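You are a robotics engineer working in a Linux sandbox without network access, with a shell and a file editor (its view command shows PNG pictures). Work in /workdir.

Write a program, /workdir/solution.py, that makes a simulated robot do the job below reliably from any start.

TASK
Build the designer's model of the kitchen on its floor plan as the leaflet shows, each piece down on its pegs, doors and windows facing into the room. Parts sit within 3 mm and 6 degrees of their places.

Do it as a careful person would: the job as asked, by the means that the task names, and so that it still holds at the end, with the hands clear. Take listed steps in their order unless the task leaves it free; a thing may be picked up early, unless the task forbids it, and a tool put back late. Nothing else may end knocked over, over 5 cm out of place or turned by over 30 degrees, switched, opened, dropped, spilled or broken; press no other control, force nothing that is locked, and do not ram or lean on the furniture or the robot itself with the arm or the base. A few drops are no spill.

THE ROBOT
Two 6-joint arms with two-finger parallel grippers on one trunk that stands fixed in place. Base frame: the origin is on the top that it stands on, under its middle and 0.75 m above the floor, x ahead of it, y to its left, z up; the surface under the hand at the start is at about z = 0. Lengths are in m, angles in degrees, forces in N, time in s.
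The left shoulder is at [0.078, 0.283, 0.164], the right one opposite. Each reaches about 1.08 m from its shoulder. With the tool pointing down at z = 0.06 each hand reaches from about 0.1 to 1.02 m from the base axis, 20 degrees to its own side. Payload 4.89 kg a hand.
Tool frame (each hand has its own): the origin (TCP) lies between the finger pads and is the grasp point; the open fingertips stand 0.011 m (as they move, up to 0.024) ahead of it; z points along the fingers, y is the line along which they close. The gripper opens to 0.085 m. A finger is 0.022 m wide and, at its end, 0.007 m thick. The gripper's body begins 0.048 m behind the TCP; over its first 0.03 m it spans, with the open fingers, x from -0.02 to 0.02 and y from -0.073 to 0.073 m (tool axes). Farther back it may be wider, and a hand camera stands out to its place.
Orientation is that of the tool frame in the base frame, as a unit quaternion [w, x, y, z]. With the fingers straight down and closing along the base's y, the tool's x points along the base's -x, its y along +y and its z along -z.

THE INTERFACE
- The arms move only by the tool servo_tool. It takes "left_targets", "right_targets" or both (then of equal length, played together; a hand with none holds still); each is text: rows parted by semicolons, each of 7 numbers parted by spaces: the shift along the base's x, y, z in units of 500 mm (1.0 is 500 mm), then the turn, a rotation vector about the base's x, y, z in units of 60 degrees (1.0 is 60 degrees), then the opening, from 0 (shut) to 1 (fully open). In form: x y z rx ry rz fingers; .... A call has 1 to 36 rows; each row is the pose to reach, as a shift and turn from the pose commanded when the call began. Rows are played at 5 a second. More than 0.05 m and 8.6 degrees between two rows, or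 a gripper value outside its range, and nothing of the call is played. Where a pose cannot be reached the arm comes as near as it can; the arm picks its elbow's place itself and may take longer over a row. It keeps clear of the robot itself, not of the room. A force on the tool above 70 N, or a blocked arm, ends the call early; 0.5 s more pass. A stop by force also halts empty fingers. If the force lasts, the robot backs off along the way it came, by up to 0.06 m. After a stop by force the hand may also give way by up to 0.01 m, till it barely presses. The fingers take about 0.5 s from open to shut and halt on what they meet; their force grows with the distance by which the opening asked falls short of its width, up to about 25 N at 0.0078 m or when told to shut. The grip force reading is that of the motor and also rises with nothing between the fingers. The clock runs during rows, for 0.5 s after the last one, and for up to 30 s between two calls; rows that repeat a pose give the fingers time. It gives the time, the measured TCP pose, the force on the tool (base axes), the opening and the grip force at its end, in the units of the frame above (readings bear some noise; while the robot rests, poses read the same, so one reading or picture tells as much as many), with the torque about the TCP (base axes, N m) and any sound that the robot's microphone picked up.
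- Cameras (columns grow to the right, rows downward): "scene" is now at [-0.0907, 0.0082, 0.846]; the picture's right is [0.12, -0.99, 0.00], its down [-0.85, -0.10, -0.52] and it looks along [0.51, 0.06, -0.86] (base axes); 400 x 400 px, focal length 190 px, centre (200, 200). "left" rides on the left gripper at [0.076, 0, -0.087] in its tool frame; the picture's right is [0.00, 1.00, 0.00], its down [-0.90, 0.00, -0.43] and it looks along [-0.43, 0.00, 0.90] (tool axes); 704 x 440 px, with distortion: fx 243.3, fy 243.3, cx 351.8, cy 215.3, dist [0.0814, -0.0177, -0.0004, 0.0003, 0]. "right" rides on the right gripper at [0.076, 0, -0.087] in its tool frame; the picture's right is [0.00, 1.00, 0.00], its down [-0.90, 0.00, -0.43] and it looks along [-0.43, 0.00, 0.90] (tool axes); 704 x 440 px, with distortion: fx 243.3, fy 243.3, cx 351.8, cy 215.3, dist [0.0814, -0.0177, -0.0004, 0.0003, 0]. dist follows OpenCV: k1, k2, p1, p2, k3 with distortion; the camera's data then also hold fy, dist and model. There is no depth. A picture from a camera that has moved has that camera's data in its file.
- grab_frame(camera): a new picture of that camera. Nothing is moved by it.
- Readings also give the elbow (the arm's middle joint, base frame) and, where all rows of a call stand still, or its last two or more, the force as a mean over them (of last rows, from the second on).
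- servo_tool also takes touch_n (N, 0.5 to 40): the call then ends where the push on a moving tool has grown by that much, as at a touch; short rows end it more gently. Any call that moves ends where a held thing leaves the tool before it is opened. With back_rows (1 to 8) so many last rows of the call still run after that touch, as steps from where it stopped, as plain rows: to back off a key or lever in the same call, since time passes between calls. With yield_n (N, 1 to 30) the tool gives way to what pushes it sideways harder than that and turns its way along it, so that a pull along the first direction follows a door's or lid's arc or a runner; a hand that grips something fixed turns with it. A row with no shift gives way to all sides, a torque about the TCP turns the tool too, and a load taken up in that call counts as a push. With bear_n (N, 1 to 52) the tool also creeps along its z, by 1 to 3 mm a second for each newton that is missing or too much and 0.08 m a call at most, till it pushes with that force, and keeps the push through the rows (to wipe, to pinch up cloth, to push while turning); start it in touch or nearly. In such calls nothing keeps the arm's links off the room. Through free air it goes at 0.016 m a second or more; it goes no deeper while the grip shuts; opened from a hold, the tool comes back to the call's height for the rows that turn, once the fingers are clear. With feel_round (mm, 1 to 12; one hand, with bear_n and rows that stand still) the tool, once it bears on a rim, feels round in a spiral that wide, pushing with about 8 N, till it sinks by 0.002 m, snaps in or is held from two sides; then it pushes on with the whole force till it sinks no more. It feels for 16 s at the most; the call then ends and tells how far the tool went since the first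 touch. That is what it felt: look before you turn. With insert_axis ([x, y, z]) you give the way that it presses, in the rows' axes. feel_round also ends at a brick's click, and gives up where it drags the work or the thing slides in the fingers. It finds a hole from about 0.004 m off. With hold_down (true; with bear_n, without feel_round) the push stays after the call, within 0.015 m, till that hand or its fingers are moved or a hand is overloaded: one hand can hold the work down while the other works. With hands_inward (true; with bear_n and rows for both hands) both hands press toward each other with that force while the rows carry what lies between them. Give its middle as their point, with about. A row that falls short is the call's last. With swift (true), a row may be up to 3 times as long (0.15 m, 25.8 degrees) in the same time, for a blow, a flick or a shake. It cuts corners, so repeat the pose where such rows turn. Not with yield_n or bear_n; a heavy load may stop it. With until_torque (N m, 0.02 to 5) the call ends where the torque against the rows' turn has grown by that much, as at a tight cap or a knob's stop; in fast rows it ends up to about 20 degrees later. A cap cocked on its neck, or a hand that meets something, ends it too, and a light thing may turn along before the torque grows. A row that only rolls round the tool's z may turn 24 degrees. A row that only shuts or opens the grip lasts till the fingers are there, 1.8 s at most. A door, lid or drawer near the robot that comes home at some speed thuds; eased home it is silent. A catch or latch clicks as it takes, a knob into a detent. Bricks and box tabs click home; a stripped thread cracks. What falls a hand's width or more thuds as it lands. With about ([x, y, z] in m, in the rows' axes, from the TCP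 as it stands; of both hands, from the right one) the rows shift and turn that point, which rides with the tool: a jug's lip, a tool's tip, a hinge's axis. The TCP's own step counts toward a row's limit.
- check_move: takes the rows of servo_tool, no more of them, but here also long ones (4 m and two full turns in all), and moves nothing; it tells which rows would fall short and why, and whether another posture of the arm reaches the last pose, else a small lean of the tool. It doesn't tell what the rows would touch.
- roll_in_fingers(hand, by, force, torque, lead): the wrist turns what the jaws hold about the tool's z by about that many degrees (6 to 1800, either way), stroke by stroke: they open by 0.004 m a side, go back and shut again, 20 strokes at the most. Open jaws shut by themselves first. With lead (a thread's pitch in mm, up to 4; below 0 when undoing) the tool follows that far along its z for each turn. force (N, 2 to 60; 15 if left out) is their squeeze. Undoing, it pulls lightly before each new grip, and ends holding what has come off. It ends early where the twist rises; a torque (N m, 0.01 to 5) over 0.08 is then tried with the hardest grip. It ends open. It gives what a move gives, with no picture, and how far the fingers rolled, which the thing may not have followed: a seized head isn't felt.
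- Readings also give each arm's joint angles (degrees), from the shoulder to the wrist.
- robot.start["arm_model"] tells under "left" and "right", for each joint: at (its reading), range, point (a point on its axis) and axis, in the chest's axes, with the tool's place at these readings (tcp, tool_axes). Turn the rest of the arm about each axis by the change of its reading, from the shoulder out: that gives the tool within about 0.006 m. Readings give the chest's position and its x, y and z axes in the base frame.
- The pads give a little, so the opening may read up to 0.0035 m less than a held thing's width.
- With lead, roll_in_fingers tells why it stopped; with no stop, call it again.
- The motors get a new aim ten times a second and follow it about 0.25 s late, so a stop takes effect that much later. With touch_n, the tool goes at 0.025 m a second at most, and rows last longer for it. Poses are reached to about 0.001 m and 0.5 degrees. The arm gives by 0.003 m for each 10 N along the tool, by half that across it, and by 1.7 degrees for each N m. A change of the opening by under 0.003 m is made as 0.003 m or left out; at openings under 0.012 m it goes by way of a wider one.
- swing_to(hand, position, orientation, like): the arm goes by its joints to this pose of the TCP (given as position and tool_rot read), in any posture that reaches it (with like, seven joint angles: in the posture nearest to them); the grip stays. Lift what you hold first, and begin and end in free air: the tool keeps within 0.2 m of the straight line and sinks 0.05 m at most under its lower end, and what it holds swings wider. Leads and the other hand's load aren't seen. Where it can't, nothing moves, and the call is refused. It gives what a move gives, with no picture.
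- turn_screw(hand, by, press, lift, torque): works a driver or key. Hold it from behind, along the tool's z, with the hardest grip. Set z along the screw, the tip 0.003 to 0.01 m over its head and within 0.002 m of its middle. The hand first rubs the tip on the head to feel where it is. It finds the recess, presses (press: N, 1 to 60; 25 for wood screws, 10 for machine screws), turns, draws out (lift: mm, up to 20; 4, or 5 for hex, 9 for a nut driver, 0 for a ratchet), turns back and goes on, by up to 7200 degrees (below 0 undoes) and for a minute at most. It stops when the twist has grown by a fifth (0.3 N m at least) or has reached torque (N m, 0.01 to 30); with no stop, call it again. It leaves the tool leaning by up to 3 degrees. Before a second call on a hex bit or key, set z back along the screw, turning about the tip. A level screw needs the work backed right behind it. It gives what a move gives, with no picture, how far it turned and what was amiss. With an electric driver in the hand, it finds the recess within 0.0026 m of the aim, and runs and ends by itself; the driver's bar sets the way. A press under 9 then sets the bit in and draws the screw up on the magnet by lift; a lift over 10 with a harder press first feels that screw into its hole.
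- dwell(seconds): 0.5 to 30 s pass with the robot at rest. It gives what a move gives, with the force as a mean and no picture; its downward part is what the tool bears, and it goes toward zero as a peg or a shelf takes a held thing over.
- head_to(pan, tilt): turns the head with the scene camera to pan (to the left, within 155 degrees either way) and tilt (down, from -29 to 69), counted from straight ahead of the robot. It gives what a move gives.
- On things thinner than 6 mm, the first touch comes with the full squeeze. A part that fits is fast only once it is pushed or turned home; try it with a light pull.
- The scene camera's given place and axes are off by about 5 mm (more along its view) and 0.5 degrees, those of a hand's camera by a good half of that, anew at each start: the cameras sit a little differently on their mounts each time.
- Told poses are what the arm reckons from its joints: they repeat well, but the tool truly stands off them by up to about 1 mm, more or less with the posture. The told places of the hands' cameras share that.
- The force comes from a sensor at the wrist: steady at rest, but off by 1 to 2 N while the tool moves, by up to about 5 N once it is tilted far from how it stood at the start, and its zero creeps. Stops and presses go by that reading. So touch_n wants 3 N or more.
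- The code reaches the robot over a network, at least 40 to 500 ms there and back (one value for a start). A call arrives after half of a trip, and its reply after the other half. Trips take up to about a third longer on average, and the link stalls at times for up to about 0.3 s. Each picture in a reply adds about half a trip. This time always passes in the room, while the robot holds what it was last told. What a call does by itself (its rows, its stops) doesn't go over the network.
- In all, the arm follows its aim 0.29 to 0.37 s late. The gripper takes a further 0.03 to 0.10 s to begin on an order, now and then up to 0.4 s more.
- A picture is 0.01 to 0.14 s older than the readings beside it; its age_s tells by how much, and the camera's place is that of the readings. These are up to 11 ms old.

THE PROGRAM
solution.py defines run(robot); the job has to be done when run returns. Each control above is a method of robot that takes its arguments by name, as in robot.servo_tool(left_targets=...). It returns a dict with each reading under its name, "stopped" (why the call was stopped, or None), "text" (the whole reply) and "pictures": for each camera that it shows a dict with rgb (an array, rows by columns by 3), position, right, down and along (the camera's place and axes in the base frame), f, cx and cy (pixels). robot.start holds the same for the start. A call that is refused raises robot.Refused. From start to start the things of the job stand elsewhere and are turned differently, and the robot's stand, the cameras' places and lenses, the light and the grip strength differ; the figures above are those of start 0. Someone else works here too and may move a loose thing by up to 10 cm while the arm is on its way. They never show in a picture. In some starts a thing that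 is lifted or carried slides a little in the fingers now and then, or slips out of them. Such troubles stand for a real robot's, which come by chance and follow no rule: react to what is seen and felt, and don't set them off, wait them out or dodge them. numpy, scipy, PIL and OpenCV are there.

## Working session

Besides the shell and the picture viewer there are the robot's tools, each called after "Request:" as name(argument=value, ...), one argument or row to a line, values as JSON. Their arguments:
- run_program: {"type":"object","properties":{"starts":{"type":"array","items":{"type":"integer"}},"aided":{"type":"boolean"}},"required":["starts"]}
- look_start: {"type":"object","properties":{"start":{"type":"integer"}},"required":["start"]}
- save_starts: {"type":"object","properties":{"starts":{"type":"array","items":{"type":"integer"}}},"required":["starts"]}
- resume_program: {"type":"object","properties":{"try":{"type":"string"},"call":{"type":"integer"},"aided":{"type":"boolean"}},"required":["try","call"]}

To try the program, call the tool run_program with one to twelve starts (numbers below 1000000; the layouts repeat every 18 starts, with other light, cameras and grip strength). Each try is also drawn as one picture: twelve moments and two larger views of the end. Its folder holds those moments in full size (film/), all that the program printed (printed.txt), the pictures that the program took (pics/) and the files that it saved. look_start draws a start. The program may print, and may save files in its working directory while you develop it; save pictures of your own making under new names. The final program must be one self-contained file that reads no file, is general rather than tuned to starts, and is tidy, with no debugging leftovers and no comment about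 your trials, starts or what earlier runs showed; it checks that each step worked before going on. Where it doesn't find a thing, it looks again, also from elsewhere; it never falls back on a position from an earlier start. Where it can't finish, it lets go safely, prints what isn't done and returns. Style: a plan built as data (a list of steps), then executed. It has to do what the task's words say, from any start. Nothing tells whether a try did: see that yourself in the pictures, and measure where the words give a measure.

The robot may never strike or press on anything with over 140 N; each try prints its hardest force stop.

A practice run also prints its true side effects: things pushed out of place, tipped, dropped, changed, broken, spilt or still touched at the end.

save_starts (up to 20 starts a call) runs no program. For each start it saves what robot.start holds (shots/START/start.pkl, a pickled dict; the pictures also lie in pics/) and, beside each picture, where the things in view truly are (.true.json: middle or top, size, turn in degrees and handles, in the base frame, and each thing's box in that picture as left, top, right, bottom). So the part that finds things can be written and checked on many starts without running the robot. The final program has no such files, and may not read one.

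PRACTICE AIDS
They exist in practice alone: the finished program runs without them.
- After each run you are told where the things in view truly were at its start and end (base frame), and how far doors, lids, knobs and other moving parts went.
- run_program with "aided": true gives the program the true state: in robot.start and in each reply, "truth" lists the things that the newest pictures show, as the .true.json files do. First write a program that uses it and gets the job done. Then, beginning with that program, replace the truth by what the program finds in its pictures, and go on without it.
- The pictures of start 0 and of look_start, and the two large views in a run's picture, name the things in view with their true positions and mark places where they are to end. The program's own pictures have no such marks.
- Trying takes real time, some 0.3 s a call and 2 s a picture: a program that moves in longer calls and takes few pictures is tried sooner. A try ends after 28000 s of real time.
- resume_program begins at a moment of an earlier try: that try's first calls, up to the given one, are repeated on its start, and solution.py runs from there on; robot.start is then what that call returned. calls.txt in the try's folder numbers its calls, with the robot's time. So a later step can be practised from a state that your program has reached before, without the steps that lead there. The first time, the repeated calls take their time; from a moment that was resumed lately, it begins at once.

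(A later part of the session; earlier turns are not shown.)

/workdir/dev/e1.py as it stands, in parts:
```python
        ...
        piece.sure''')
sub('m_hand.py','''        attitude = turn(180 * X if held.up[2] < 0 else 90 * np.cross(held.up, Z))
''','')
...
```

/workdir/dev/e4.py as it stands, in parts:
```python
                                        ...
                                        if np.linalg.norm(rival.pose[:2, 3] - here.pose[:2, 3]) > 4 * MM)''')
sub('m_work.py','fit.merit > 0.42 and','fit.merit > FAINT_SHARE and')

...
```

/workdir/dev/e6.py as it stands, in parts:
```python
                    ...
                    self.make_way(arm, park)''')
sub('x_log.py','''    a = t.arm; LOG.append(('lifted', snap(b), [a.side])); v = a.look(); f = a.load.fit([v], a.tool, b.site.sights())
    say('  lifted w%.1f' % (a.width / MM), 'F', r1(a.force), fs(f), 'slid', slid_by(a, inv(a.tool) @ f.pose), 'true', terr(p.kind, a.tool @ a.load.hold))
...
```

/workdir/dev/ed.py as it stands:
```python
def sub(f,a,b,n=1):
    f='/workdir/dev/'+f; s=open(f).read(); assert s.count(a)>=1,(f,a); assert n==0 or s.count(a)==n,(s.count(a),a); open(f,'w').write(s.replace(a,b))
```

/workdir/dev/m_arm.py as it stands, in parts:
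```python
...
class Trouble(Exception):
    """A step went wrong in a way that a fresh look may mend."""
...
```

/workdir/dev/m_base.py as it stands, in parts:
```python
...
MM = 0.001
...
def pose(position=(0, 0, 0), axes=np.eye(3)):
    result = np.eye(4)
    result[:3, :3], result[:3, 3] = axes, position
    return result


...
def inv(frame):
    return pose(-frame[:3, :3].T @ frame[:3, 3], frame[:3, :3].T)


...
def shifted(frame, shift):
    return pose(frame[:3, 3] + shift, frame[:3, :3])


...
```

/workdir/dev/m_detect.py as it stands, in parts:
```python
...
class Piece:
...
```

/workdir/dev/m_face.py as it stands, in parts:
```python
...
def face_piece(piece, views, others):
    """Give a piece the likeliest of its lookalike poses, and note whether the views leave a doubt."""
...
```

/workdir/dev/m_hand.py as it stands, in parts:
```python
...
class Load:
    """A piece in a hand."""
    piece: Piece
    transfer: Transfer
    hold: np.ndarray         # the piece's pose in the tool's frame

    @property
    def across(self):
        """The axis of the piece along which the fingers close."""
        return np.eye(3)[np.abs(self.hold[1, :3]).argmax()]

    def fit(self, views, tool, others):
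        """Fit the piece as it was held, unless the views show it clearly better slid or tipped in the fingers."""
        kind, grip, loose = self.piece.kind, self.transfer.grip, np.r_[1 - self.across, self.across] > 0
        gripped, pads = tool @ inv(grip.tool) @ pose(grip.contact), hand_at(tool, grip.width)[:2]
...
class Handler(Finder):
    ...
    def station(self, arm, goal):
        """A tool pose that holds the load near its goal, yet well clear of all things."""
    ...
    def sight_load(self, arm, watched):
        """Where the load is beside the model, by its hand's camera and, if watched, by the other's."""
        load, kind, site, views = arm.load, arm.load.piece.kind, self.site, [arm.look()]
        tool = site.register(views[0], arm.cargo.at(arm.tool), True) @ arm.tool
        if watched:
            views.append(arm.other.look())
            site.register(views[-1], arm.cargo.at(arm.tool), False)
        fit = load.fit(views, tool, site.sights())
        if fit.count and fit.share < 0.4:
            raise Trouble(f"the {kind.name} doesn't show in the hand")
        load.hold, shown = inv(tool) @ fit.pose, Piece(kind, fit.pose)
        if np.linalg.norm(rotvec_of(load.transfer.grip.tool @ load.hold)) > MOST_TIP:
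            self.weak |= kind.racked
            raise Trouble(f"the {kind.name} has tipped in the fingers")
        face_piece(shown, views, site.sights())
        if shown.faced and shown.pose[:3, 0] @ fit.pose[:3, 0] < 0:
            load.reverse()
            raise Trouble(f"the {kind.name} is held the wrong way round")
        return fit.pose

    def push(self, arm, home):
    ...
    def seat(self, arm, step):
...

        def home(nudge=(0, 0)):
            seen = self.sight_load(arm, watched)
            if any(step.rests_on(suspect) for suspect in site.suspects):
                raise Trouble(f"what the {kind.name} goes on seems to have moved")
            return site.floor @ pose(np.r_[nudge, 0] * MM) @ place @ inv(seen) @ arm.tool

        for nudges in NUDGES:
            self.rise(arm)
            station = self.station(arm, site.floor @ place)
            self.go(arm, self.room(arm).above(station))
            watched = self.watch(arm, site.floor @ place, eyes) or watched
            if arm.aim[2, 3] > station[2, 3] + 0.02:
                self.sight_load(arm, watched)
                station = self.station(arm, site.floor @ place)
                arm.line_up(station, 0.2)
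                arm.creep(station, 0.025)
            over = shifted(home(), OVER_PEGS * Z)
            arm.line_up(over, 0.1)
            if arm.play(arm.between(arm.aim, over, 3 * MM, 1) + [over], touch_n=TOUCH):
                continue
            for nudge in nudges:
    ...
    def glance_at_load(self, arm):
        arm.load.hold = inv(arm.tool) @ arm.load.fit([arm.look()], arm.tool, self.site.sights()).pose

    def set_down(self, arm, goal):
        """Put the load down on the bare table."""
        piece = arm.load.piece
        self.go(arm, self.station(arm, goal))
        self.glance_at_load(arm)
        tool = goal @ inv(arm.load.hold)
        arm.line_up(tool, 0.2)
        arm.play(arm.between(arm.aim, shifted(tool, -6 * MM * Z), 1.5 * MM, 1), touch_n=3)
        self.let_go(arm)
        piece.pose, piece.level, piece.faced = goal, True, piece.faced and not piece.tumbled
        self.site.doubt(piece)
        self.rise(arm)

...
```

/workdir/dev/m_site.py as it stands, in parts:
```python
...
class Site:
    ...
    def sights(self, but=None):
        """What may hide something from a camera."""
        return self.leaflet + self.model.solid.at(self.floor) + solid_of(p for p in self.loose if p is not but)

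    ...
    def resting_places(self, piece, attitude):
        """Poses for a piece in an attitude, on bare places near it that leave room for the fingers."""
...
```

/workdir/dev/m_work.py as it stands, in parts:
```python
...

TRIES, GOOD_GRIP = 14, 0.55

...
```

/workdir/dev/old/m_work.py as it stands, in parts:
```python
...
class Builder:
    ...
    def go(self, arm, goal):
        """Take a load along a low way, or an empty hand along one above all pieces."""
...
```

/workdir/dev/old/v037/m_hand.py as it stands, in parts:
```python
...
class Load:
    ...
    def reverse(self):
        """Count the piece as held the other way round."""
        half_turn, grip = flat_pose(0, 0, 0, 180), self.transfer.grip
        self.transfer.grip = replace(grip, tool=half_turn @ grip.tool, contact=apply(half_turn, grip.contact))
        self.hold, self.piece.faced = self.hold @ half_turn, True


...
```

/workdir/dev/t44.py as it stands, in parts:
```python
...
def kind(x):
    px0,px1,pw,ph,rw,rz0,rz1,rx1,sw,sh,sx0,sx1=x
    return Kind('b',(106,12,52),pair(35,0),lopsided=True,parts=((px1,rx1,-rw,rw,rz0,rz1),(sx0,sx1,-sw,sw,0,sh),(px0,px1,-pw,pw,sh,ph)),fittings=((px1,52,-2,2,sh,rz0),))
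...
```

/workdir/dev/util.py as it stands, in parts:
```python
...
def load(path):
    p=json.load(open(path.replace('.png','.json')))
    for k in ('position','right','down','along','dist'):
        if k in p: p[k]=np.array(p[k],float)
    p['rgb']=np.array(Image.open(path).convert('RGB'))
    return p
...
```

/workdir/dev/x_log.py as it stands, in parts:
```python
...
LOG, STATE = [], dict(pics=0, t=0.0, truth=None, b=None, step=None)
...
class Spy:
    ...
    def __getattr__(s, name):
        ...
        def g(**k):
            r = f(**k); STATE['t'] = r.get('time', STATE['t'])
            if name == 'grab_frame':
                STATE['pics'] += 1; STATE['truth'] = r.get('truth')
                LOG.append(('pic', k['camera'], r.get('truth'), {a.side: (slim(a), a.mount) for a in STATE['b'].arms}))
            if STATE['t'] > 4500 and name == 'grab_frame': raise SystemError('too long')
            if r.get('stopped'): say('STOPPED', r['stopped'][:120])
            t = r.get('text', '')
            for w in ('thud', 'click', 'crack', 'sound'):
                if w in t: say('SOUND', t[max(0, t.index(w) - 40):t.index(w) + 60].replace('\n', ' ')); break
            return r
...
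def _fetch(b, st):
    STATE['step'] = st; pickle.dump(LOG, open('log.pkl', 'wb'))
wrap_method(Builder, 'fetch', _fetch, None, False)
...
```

```bash
cd /workdir/dev; cat m_detect.py m_face.py; cat w5.py v9.py
```

```text
# ----------------------------------------------------------------------------
# Finding the pieces
# ----------------------------------------------------------------------------

SURE_SHARE, LEAST_SHARE, FAINT_SHARE = 0.78, 0.68, 0.55
RACK_TOP, SLACK = 8 * MM, 0.5


@dataclass(eq=False)
class Piece:
    kind: Kind
    pose: np.ndarray
    share: float = 0.0       # how much of its outline the pictures bore out
    sure: bool = False       # whether it is known to be there
    level: bool = True       # whether it rests flat on the table or on its strip
    tumbled: bool = False    # whether it may have any side up
    faced: bool = False      # whether its pose is known to be the right one of those that look alike

    @property
    def solid(self):
        return self.kind.solid.at(self.pose)

    @property
    def middle(self):
        return apply(self.pose, self.kind.middle)

    @property
    def up(self):
        """The axis of its own that points most nearly up."""
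        axis = np.abs(self.pose[2, :3]).argmax()
        return np.sign(self.pose[2, axis]) * np.eye(3)[axis]

    @property
    def attitude(self):
        """Its axes if it rested flat, with that side up."""
        return turn(180 * X if self.up[2] < 0 else 90 * np.cross(self.up, Z))

    @property
    def rack(self):
        """The peg strip that it stands on, if any."""
        if not self.kind.racked or self.tumbled or self.pose[2, 3] < RACK_TOP / 2:
            return Boxes()
        x, y = (127, 26) if self.kind.size[0] > self.kind.size[1] else (26, 127)
        return Boxes.spanning((-x, x, -y, y, -RACK_TOP / MM, PEG)).at(self.pose)

    def overlaps(self, solid):
        return self.kind.blocks.at(self.pose).gap(solid) < -2.5 * MM

    def fits_among(self, pieces):
        return not any(self.overlaps(other.solid) or self.overlaps(other.rack.widened(-8 * MM)) for other in pieces)


def solid_of(pieces):
    return sum((piece.solid for piece in pieces), Boxes())


def distinct(places, gap, count):
    """The first few of some poses that lie more than a gap apart."""
    kept = []
    for place in places:
        if len(kept) < count and all(np.linalg.norm(place[:3, 3] - other[:3, 3]) > gap for other in kept):
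            kept.append(place)
    return kept


def peaks(scores):
    """The cells that score better than all near them, the best first."""
    cells = zip(*np.nonzero((scores > 0.08) & (scores == cv2.dilate(scores, np.ones((5, 5))))))
    return sorted(cells, key=lambda cell: -scores[cell])


def spot_tops(views, grid, height, width, depth, count):
    """Likely poses of a level rectangle of a size in mm at a height."""
    edges, found = edge_field(views, height, grid), []
    for yaw in np.arange(0, 180, 2 if max(width, depth) > 100 else 4):
        laid = Turned(edges, grid, yaw)
        sides = laid.sides(-width / 2, width / 2, -depth / 2, depth / 2)
        scores = sum(sides) / 8 + functools.reduce(np.minimum, sides) / 2
        found += [(scores[cell], laid.place(*cell)) for cell in peaks(scores)[:count]]
    return distinct((place for _, place in sorted(found, key=lambda item: -item[0])), 8 * MM, count)


def spot_discs(views, grid, height, radius, count):
    """Likely poses of a level disc at a height."""
    edges = edge_field(views, height, grid)
    scores = np.mean([ndimage.shift((edges / spoke ** 2).real, np.multiply((spoke.imag, spoke.real), radius / CELL), order=1)
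                      for spoke in np.exp(1j * np.radians(range(0, 360, 20)))], axis=0)
    return [pose((*grid[cell], 0)) for cell in peaks(scores)[:count]]


def guesses(kind, views, grid, level, attitude=np.eye(3), count=30):
    """Where a piece of a kind may be, resting in an attitude on a level."""
    width, depth, height = np.abs(attitude @ kind.size)
    resting = pose((level + height * MM / 2) * Z, attitude) @ pose(-kind.middle)
    if kind.round and abs(attitude[2, 2]) > 0.5:
        return [place @ resting for place in spot_discs(views, grid, level + height * MM, kind.half[0], count)]
    return [place @ resting for place in spot_tops(views, grid, level + height * MM, width, depth, count)]


def with_variants(pieces):
    """The pieces and, of those that aren't plain blocks, the lookalikes."""
    return [replace(piece, pose=frame) for piece in pieces
            for frame in (lookalikes(piece) if piece.kind.parts else [piece.pose])]


def span_round(point, reach):
    return np.repeat(point[:2], 2) + [-reach, reach, -reach, reach]


def nearest_views(views, point, count):
    showing = [view for view in views if view.shows(view.project(point[None]))[0]]
    return sorted(showing, key=lambda view: np.linalg.norm(view.eye - point))[:count]


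def is_speckled(piece, views, others):
    face, spreads = Face(piece.kind, Z * np.sign(piece.pose[2, 2] + 0.5)), []
    for view in nearest_views(views, piece.middle, 3):
        colours, shown, _ = face.picture(piece.pose, view, others)
        if shown.mean() > 0.3:
            spreads.append(np.median(np.abs(band_passed(colours.mean(2), shown))[shown]))
    return bool(spreads) and np.median(spreads) > 0.018


def settle(piece):
    """Lay a piece flat on the table if it seems to be very nearly so."""
    up, height = piece.pose[:3, :3] @ piece.up, abs(piece.up @ piece.kind.half)
    if up[2] > np.cos(np.radians(3)) and abs(piece.middle[2] - height) < 2.5 * MM:
        axes = turn(np.degrees(np.cross(up, Z))) @ piece.pose[:3, :3]
        piece.pose, piece.level = pose((*piece.middle[:2], height), axes) @ pose(-piece.kind.middle), True


def fit_loose(piece, views, others):
    """Move a piece to where the views show it, and rate the fit."""
    kind, upright = piece.kind, np.abs(piece.up)
    free = np.r_[1 - upright, upright] + 1e-3 if piece.level else 1
    fit = fit_pose(kind.outline, nearest_views(views, piece.middle, 7), piece.pose,
                   np.repeat([3 * MM, 4], 3) * free, (5, 3, 2, 1.5)[piece.level:], others, kind.middle, SLACK)
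    piece.pose, piece.share = fit.pose, fit.merit
    if kind.speckled is not None and not piece.sure and is_speckled(piece, views, others) != kind.speckled:
        piece.share /= 2
    if not piece.level:
        settle(piece)


def choose_pieces(candidates, wanted, views, known, may_be):
    """The candidates that fit best and don't overlap, one for each wanted kind; and the rest, the best first."""
    chosen = []
    for _ in range(3):
        for piece in candidates:
            fit_loose(piece, views, known + solid_of(other for other in chosen if not piece.overlaps(other.solid)))
        candidates = [piece for piece in candidates if piece.share > 0.4 and may_be(piece)]
        candidates.sort(key=lambda piece: -piece.share)
        chosen, open_kinds = [], list(wanted)
        for piece in candidates:
            if piece.share > LEAST_SHARE and piece.kind in open_kinds and piece.fits_among(chosen):
                chosen.append(piece)
                open_kinds.remove(piece.kind)
    return chosen, [piece for piece in candidates if piece not in chosen]


def has_moved(piece, view, others):
    """Whether a view shows that a piece isn't in its place, or shows it clearly better somewhere near."""
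    def glance(frame, radii):
        return fit_pose(piece.kind.outline, [view], frame, (2 * MM, 2 * MM, MM, 0.2, 0.2, 2), radii, others,
                        piece.kind.middle)

    here = glance(piece.pose, (3, 2, 1.5))
    if here.count < 20 or here.even_share > SURE_SHARE:
        return False
    places = guesses(piece.kind, [view], grid_over(*span_round(piece.middle, 0.18)), piece.pose[2, 3], count=12)
    places = [place for place in places if piece.up[2] > 0 and not Piece(piece.kind, place).overlaps(others)]
    rivals = [glance(place, (4, 2.5, 1.5)) for place in places[:6]]
    return here.even_share < 0.4 or any(rival.merit > here.even_share + 0.1 for rival in rivals
                                        if np.linalg.norm(rival.pose[:2, 3] - here.pose[:2, 3]) > 4 * MM)


# ----------------------------------------------------------------------------
# Telling a piece's sides apart by its doors, pegs and holes
# ----------------------------------------------------------------------------

FACE_CELL = 0.5 * MM
DARK, TAN = np.array([-1.0, 0, 0]), np.array([1.0, 0, -1])


def band_passed(image, shown):
    """What is left of a face's picture without its shading."""
    weight = shown.astype(np.float32)
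    for _ in range(2):
        blurred, total = (cv2.GaussianBlur(layer.astype(np.float32), (0, 0), 6) for layer in (image * weight, weight))
        image = (image - blurred / np.maximum(total, 1e-3)) * weight
    return image


class Face:
    """One side of a kind of piece, with marks (x, y, width, height in mm about its middle) of a tint."""

    def __init__(self, kind, normal, marks=(), tint=DARK, lift=0.0):
        self.normal, self.tint = np.asarray(normal, float), tint
        up = Y if self.normal[2] else Z
        right = np.cross(up, self.normal)
        xs, ys = (np.arange(MM - abs(way @ kind.half), abs(way @ kind.half) - MM, FACE_CELL) for way in (right, up))
        self.middle = kind.middle + self.normal * (kind.half + lift)
        self.points = self.middle + xs[:, None] * right + ys[:, None, None] * up
        self.inset = np.minimum(abs(right @ kind.half) - np.abs(xs), abs(up @ kind.half) - np.abs(ys)[:, None])
        self.pattern = np.zeros(self.inset.shape, np.float32)
        for x, y, width, height in np.multiply(marks, MM):
            cover_x, cover_y = (np.clip((size / 2 - np.abs(cells - at)) / FACE_CELL + 0.5, 0, min(1, size / FACE_CELL))
                                for cells, at, size in ((xs, x, width), (ys, y, height)))
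            self.pattern = np.maximum(self.pattern, np.outer(cover_y, cover_x))

    def picture(self, frame, view, others):
        """The face as a view shows it, in log colours; which cells show; the cells to a pixel along each axis."""
        points = apply(frame, self.points)
        pixels = view.project(points)
        facing = unit(view.eye - points) @ frame[:3, :3] @ self.normal
        coarse = points[::4, ::4]
        hidden = others.grown(2.5 * MM).hide(view.eye, coarse.reshape(-1, 3)).reshape(coarse.shape[:2])
        shown = view.shows(pixels) & (facing > 0.15) & ~np.kron(hidden, np.ones((4, 4), bool))[:len(points), :points.shape[1]]
        if not shown.any():
            return np.zeros(points.shape), shown, None
        steps = np.stack([np.median(np.gradient(pixels, axis=axis)[shown], axis=0) for axis in (0, 1)], axis=1)
        grain = np.linalg.norm(np.linalg.pinv(steps), axis=1)
        shown &= self.inset > FACE_CELL * 1.5 * grain.max()
        return np.log(np.maximum(view.colours(pixels), 0) + 20), shown, grain

    def evidence(self, frame, view, others):
        """Above zero if the view shows the marks on the face, below if it shows that they aren't there."""
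        colours, shown, grain = self.picture(frame, view, others)
        if shown.sum() < 100:
            return 0.0
        seen = band_passed(ndimage.gaussian_filter(colours @ self.tint, 0.5 * grain), shown)
        expected = band_passed(ndimage.gaussian_filter(self.pattern, grain), shown)
        near = shown & ndimage.maximum_filter(np.abs(expected) > 0.3 * np.abs(expected).max(), 13)
        expected = (expected * near).astype(np.float32)
        agreement = cv2.matchTemplate(np.pad(seen, 3).astype(np.float32), expected, cv2.TM_CCORR).max()
        likeness = agreement / (np.linalg.norm(expected) * np.linalg.norm(seen[near]) + 1e-6)
        clearness = np.clip(np.linalg.norm(expected) / np.sqrt(grain.prod()) - 0.2, 0, 1.5)
        return (likeness - 0.47) * clearness * min(1, near.sum() / grain.prod() / 150)


@functools.lru_cache(maxsize=None)
def marked_faces(kind):
    """A kind's underside with its holes, its top if it has pegs, and its front if it has one."""
    faces = [Face(kind, -Z, [(-x, y, 4.5, 4.5) for x, y in kind.holes])]
    if kind.pegs:
        faces.append(Face(kind, Z, [(x, y, 4, 4) for x, y in kind.pegs], TAN, PEG * MM / 2))
    if kind.front:
        faces.append(Face(kind, kind.front, [(x, y - kind.size[2] / 2, *size) for x, y, *size in kind.marks]))
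    return faces


def lookalikes(piece):
    """The poses that a piece may have, given only the room that it takes."""
    kind = piece.kind
    turns = [np.eye(3)] if len(kind.free_turns) > 1 else [np.eye(3), turn(180 * Z)]
    if piece.tumbled:
        turns += [turn(180 * X) @ first for first in turns]
    return [piece.pose @ pose(kind.middle, axes) @ pose(-kind.middle) for axes in turns]


def telling_faces(piece):
    return marked_faces(piece.kind)[0 if piece.tumbled else -1:]


def face_piece(piece, views, others):
    """Give a piece the likeliest of its lookalike poses, and note whether the views leave a doubt."""
    kind, poses = piece.kind, lookalikes(piece)
    scores = np.zeros(len(poses))
    for view in nearest_views(views, piece.middle, 8) if len(poses) > 1 else ():
        fits = [fit_pose(kind.outline, [view], frame, (MM, MM, MM, 0.1, 0.1, 0.5), (2, 1.5), others) for frame in poses]
        if max(fit.share for fit in fits) > FAINT_SHARE:
            scores += [sum(face.evidence(fit.pose, view, others) for face in telling_faces(piece))
                       + 2 * fit.share * (kind.lopsided and bool(kind.parts)) for fit in fits]
    piece.pose = poses[scores.argmax()]
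    piece.faced = len(poses) == 1 or np.diff(np.sort(scores))[-1] > 0.4
from rp import *
R=Run('037_start108')
for t in 1669,1742:
    e=R.at(t,'detect'); b=R.restore(e); s=b.site; print(e[1]['views'])
    grid=grid_over(*span_round(s.lost[0].middle,0.22)); true=np.array([0.39,0.187,0.032])
    G=guesses(BIN,s.views,grid,0.022); print([int(np.linalg.norm(g[:2,3]-true[:2])/MM) for g in G])
    C=s.candidates(BIN,grid,True); print(len(C),sorted(int(np.linalg.norm(p.middle-true)/MM) for p in C)[:10])
    for dy in 0,-0.002:
        p=Piece(BIN,pose((0.39,0.187+dy,0.022)),level=False,tumbled=True); fit_loose(p,s.views,s.sights()); print(p.share,p.middle,s.may_be(p),p.pose[2,:3])
from t8 import *
import dry
for s in range(18):
    V=views_of(s); F=CAL[s]['F']; L=find_leaflet(V,F); S=LEAFLET_SOLID.at(L)
    rb=dry.Fake(); rb.start=pickle.load(open(f'shots/{s}/start.pkl','rb')); b=Builder(rb); out=[]
    for a in b.arms:
        P=[a.aim,shifted(a.aim,(0.33-a.aim[2,3])*Z)]+([tool_pose((0.5,0.33,0.33),0)] if a.side=='left' else [])+sum(survey_poses(a),[])
        g=[min(min(hand_at(t,0.085).gap(S,0.1),a.posture(t).moving.gap(S)) for t in a.between(p,q,0.01,4)) for p,q in zip(P,P[1:])]
        out.append((np.array(g)/MM).round().astype(int).tolist())
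    print(s,(L[:2,3]).round(3),round(yaw_of(L)),((inv(F)@L)[:2,3]/MM).round(),((inv(F)@CAL[s]['B'])[:2,3]/MM).round(),out,flush=True)
```

```bash
cd /workdir/dev; cat > /tmp/e.py <<'EOF'
import sys; sys.path.insert(0,'/workdir/dev')
from ed import sub
sub('m_hand.py', '''    hold: np.ndarray         # the piece's pose in the tool's frame
''', '''    hold: np.ndarray         # the piece's pose in the tool's frame
    faced: bool = False      # whether it has been seen to be held the right way round
''')
sub('m_hand.py', '''        if fit.count and fit.share < 0.4:
''', '''        if fit.count > 25 and fit.even_share < 0.5:
''')
sub('m_hand.py', '''        face_piece(shown, views, site.sights())
        if shown.faced and shown.pose[:3, 0] @ fit.pose[:3, 0] < 0:
            load.reverse()
            raise Trouble(f"the {kind.name} is held the wrong way round")
        return fit.pose
''', '''        if not load.faced:
            face_piece(shown, views, site.sights())
            load.faced = shown.faced
        if shown.faced and shown.pose[:3, 0] @ fit.pose[:3, 0] < 0:
            load.piece.faced = False
            raise Trouble(f"the {kind.name} seems to be held the wrong way round")
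        return fit.pose
''')
sub('m_hand.py', '''        self.go(arm, self.station(arm, goal))
        self.glance_at_load(arm)
''', '''        self.go(arm, self.station(arm, shifted(goal, 15 * MM * Z)))
        self.glance_at_load(arm)
''')
sub('m_hand.py', '''        self.rise(arm)
        held = Piece(load.piece.kind, arm.tool @ load.hold)
        widths, room = (arm.width, load.transfer.release), self.room(arm)
        for goal in site.resting_places(held, held.attitude):
            tool = shifted(goal @ inv(load.hold), 6 * MM * Z)
''', '''        self.glance_at_load(arm)
        self.rise(arm)
        held = Piece(load.piece.kind, arm.tool @ load.hold)
        widths, room = (arm.width, load.transfer.release), self.room(arm)
        for rise, goal in itertools.product((6 * MM, 25 * MM), site.resting_places(held, held.attitude)):
            tool = shifted(goal @ inv(load.hold), rise * Z)
''')
sub('m_work.py', 'TRIES, GOOD_GRIP = 14,', 'TRIES, GOOD_GRIP = 20,')
sub('x_log.py', "if STATE['t'] > 4500 and name == 'grab_frame'", "if (STATE['t'] > 5500 or STATE['t'] > STATE.get('progress', 0) + 1500) and name == 'grab_frame'")
sub('x_log.py', "    STATE['step'] = st; pickle", "    if len(b.site.built) > STATE.get('most', -1): STATE.update(most=len(b.site.built), progress=STATE['t'])\n    STATE['step'] = st; pickle")
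EOF
python /tmp/e.py; cd /workdir; export OMP_NUM_THREADS=1 OPENBLAS_NUM_THREADS=1
(timeout 150 python dev/w5.py > /tmp/w5.txt 2>&1 &) ; timeout 150 python dev/v9.py 2>&1 | cut -c1-200; cat /tmp/w5.txt
```

```text
0 [0.511 0.041] -88 [  6. 165.] [  6. 165.] [[100, 100, 100, 100, 100, 100, 100, 71, 77, 100, 100], [100, 100, 100, 100, 100, 100, 100, 100, 33, 36, 84, 100]]
1 [0.521 0.04 ] -90 [  7. 157.] [  7. 157.] [[79, 100, 100, 100, 100, 100, 100, 69, 71, 100, 100], [100, 100, 100, 100, 100, 100, 100, 100, 49, 51, 100, 100]]
2 [0.521 0.04 ] -90 [  6. 172.] [ 16. 172.] [[100, 100, 100, 100, 100, 100, 100, 69, 71, 100, 100], [100, 100, 100, 100, 100, 100, 100, 100, 48, 50, 100, 100]]
3 [0.522 0.04 ] -90 [  8. 169.] [  8. 168.] [[100, 100, 100, 100, 100, 100, 100, 69, 72, 100, 100], [100, 100, 100, 100, 100, 100, 100, 100, 49, 51, 100, 100]]
4 [0.52 0.04] -90 [ 12. 158.] [ 12. 158.] [[77, 100, 100, 100, 100, 100, 100, 69, 71, 100, 100], [100, 100, 100, 100, 100, 100, 100, 100, 48, 50, 100, 100]]
5 [ 0.52 -0.06] -90 [ 24. 159.] [ 13. 159.] [[100, 100, 100, 100, 100, 100, 100, 48, 50, 100, 100], [100, 100, 100, 100, 100, 100, 100, 100, 81, 88, 100, 100]]
6 [ 0.521 -0.009] -90 [  7. 157.] [ -4. 156.] [[100, 100, 100, 100, 100, 100, 100, 48, 51, 100, 100], [54, 100, 100, 100, 100, 100, 100, 100, 60, 65, 100, 100]]
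7 [0.52  0.028] -90 [ 11. 153.] [ 11. 152.] [[100, 100, 100, 100, 100, 100, 100, 69, 71, 100, 100], [100, 100, 100, 100, 100, 100, 100, 100, 47, 49, 100, 100]]
8 [0.51  0.053] -90 [ -4. 151.] [  6. 151.] [[100, 100, 100, 100, 100, 100, 100, 76, 82, 100, 100], [100, 100, 100, 100, 100, 100, 100, 100, 38, 40, 100, 100]]
9 [0.522 0.04 ] -90 [ -1. 183.] [ -1. 183.] [[100, 100, 100, 100, 100, 100, 100, 69, 71, 100, 100], [100, 100, 100, 100, 100, 100, 100, 100, 49, 51, 100, 100]]
10 [ 0.522 -0.06 ] -90 [ 17. 167.] [  6. 167.] [[100, 100, 100, 100, 100, 100, 100, 48, 50, 100, 100], [100, 100, 100, 100, 100, 100, 100, 100, 82, 88, 100, 100]]
11 [ 0.421 -0.059] -90 [-19. 158.] [-30. 157.] [[53, 58, 100, 100, 100, 100, 75, 14, 28, 28, 55], [32, 54, 100, 100, 100, 100, 100, 100, 78, 49, 45, 55]]
12 [0.521 0.04 ] -90 [ 18. 174.] [ 18. 174.] [[100, 100, 100, 100, 100, 100, 100, 69, 71, 100, 100], [100, 100, 100, 100, 100, 100, 100, 100, 48, 50, 100, 100]]
13 [ 0.511 -0.051] -88 [ -3. 163.] [ -3. 162.] [[20, 59, 100, 100, 100, 100, 100, 45, 47, 100, 100], [100, 100, 100, 100, 100, 100, 100, 100, 69, 74, 100, 100]]
14 [0.52 0.04] -90 [  7. 160.] [  7. 160.] [[98, 100, 100, 100, 100, 100, 100, 69, 71, 100, 100], [100, 100, 100, 100, 100, 100, 100, 100, 47, 49, 100, 100]]
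15 [0.513 0.05 ] -90 [-29. 154.] [-29. 154.] [[81, 100, 100, 100, 100, 100, 100, 72, 78, 100, 100], [100, 100, 100, 100, 100, 100, 100, 100, 42, 44, 100, 100]]
16 [0.521 0.04 ] -90 [ -8. 152.] [  3. 151.] [[58, 76, 100, 100, 100, 100, 100, 69, 71, 100, 100], [100, 100, 100, 100, 100, 100, 100, 100, 48, 50, 100, 100]]
17 [0.52 0.04] -90 [ -6. 172.] [ -6. 172.] [[100, 100, 100, 100, 100, 100, 100, 69, 71, 100, 100], [100, 100, 100, 100, 100, 100, 100, 100, 47, 49, 100, 100]]
[204, 205]
[186, 2, 235, 270, 250, 169, 160, 200, 162, 140, 123, 27, 16, 72, 14, 162, 79, 101, 140, 199, 137, 237, 13, 230, 49, 134, 65, 196, 118, 140]
111 [2, 7, 9, 9, 9, 9, 9, 9, 9, 9]
0.8440140082316411 [0.39108126 0.18623442 0.03155978] True [-0.00153934 -0.00650471  0.99997766]
0.8460430325034188 [0.39108113 0.18620819 0.03155672] True [-8.96750458e-04 -6.58633319e-03  9.99977908e-01]
[204, 205, 206, 207, 208, 209, 210, 211]
[186, 162, 1, 207, 142, 119, 107, 151, 162, 196, 208, 161, 108, 224, 159, 132, 158, 114, 93, 146, 131, 239, 250, 194, 195, 145, 168, 168, 235, 232]
109 [1, 3, 3, 9, 9, 9, 9, 9, 9, 9]
0.8771750684871263 [0.39092958 0.18650397 0.03146978] True [3.62411737e-04 4.82584445e-03 9.99988290e-01]
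0.8771750684871263 [0.39092918 0.18649496 0.03146803] True [1.76884469e-04 4.45417229e-03 9.99990064e-01]
```

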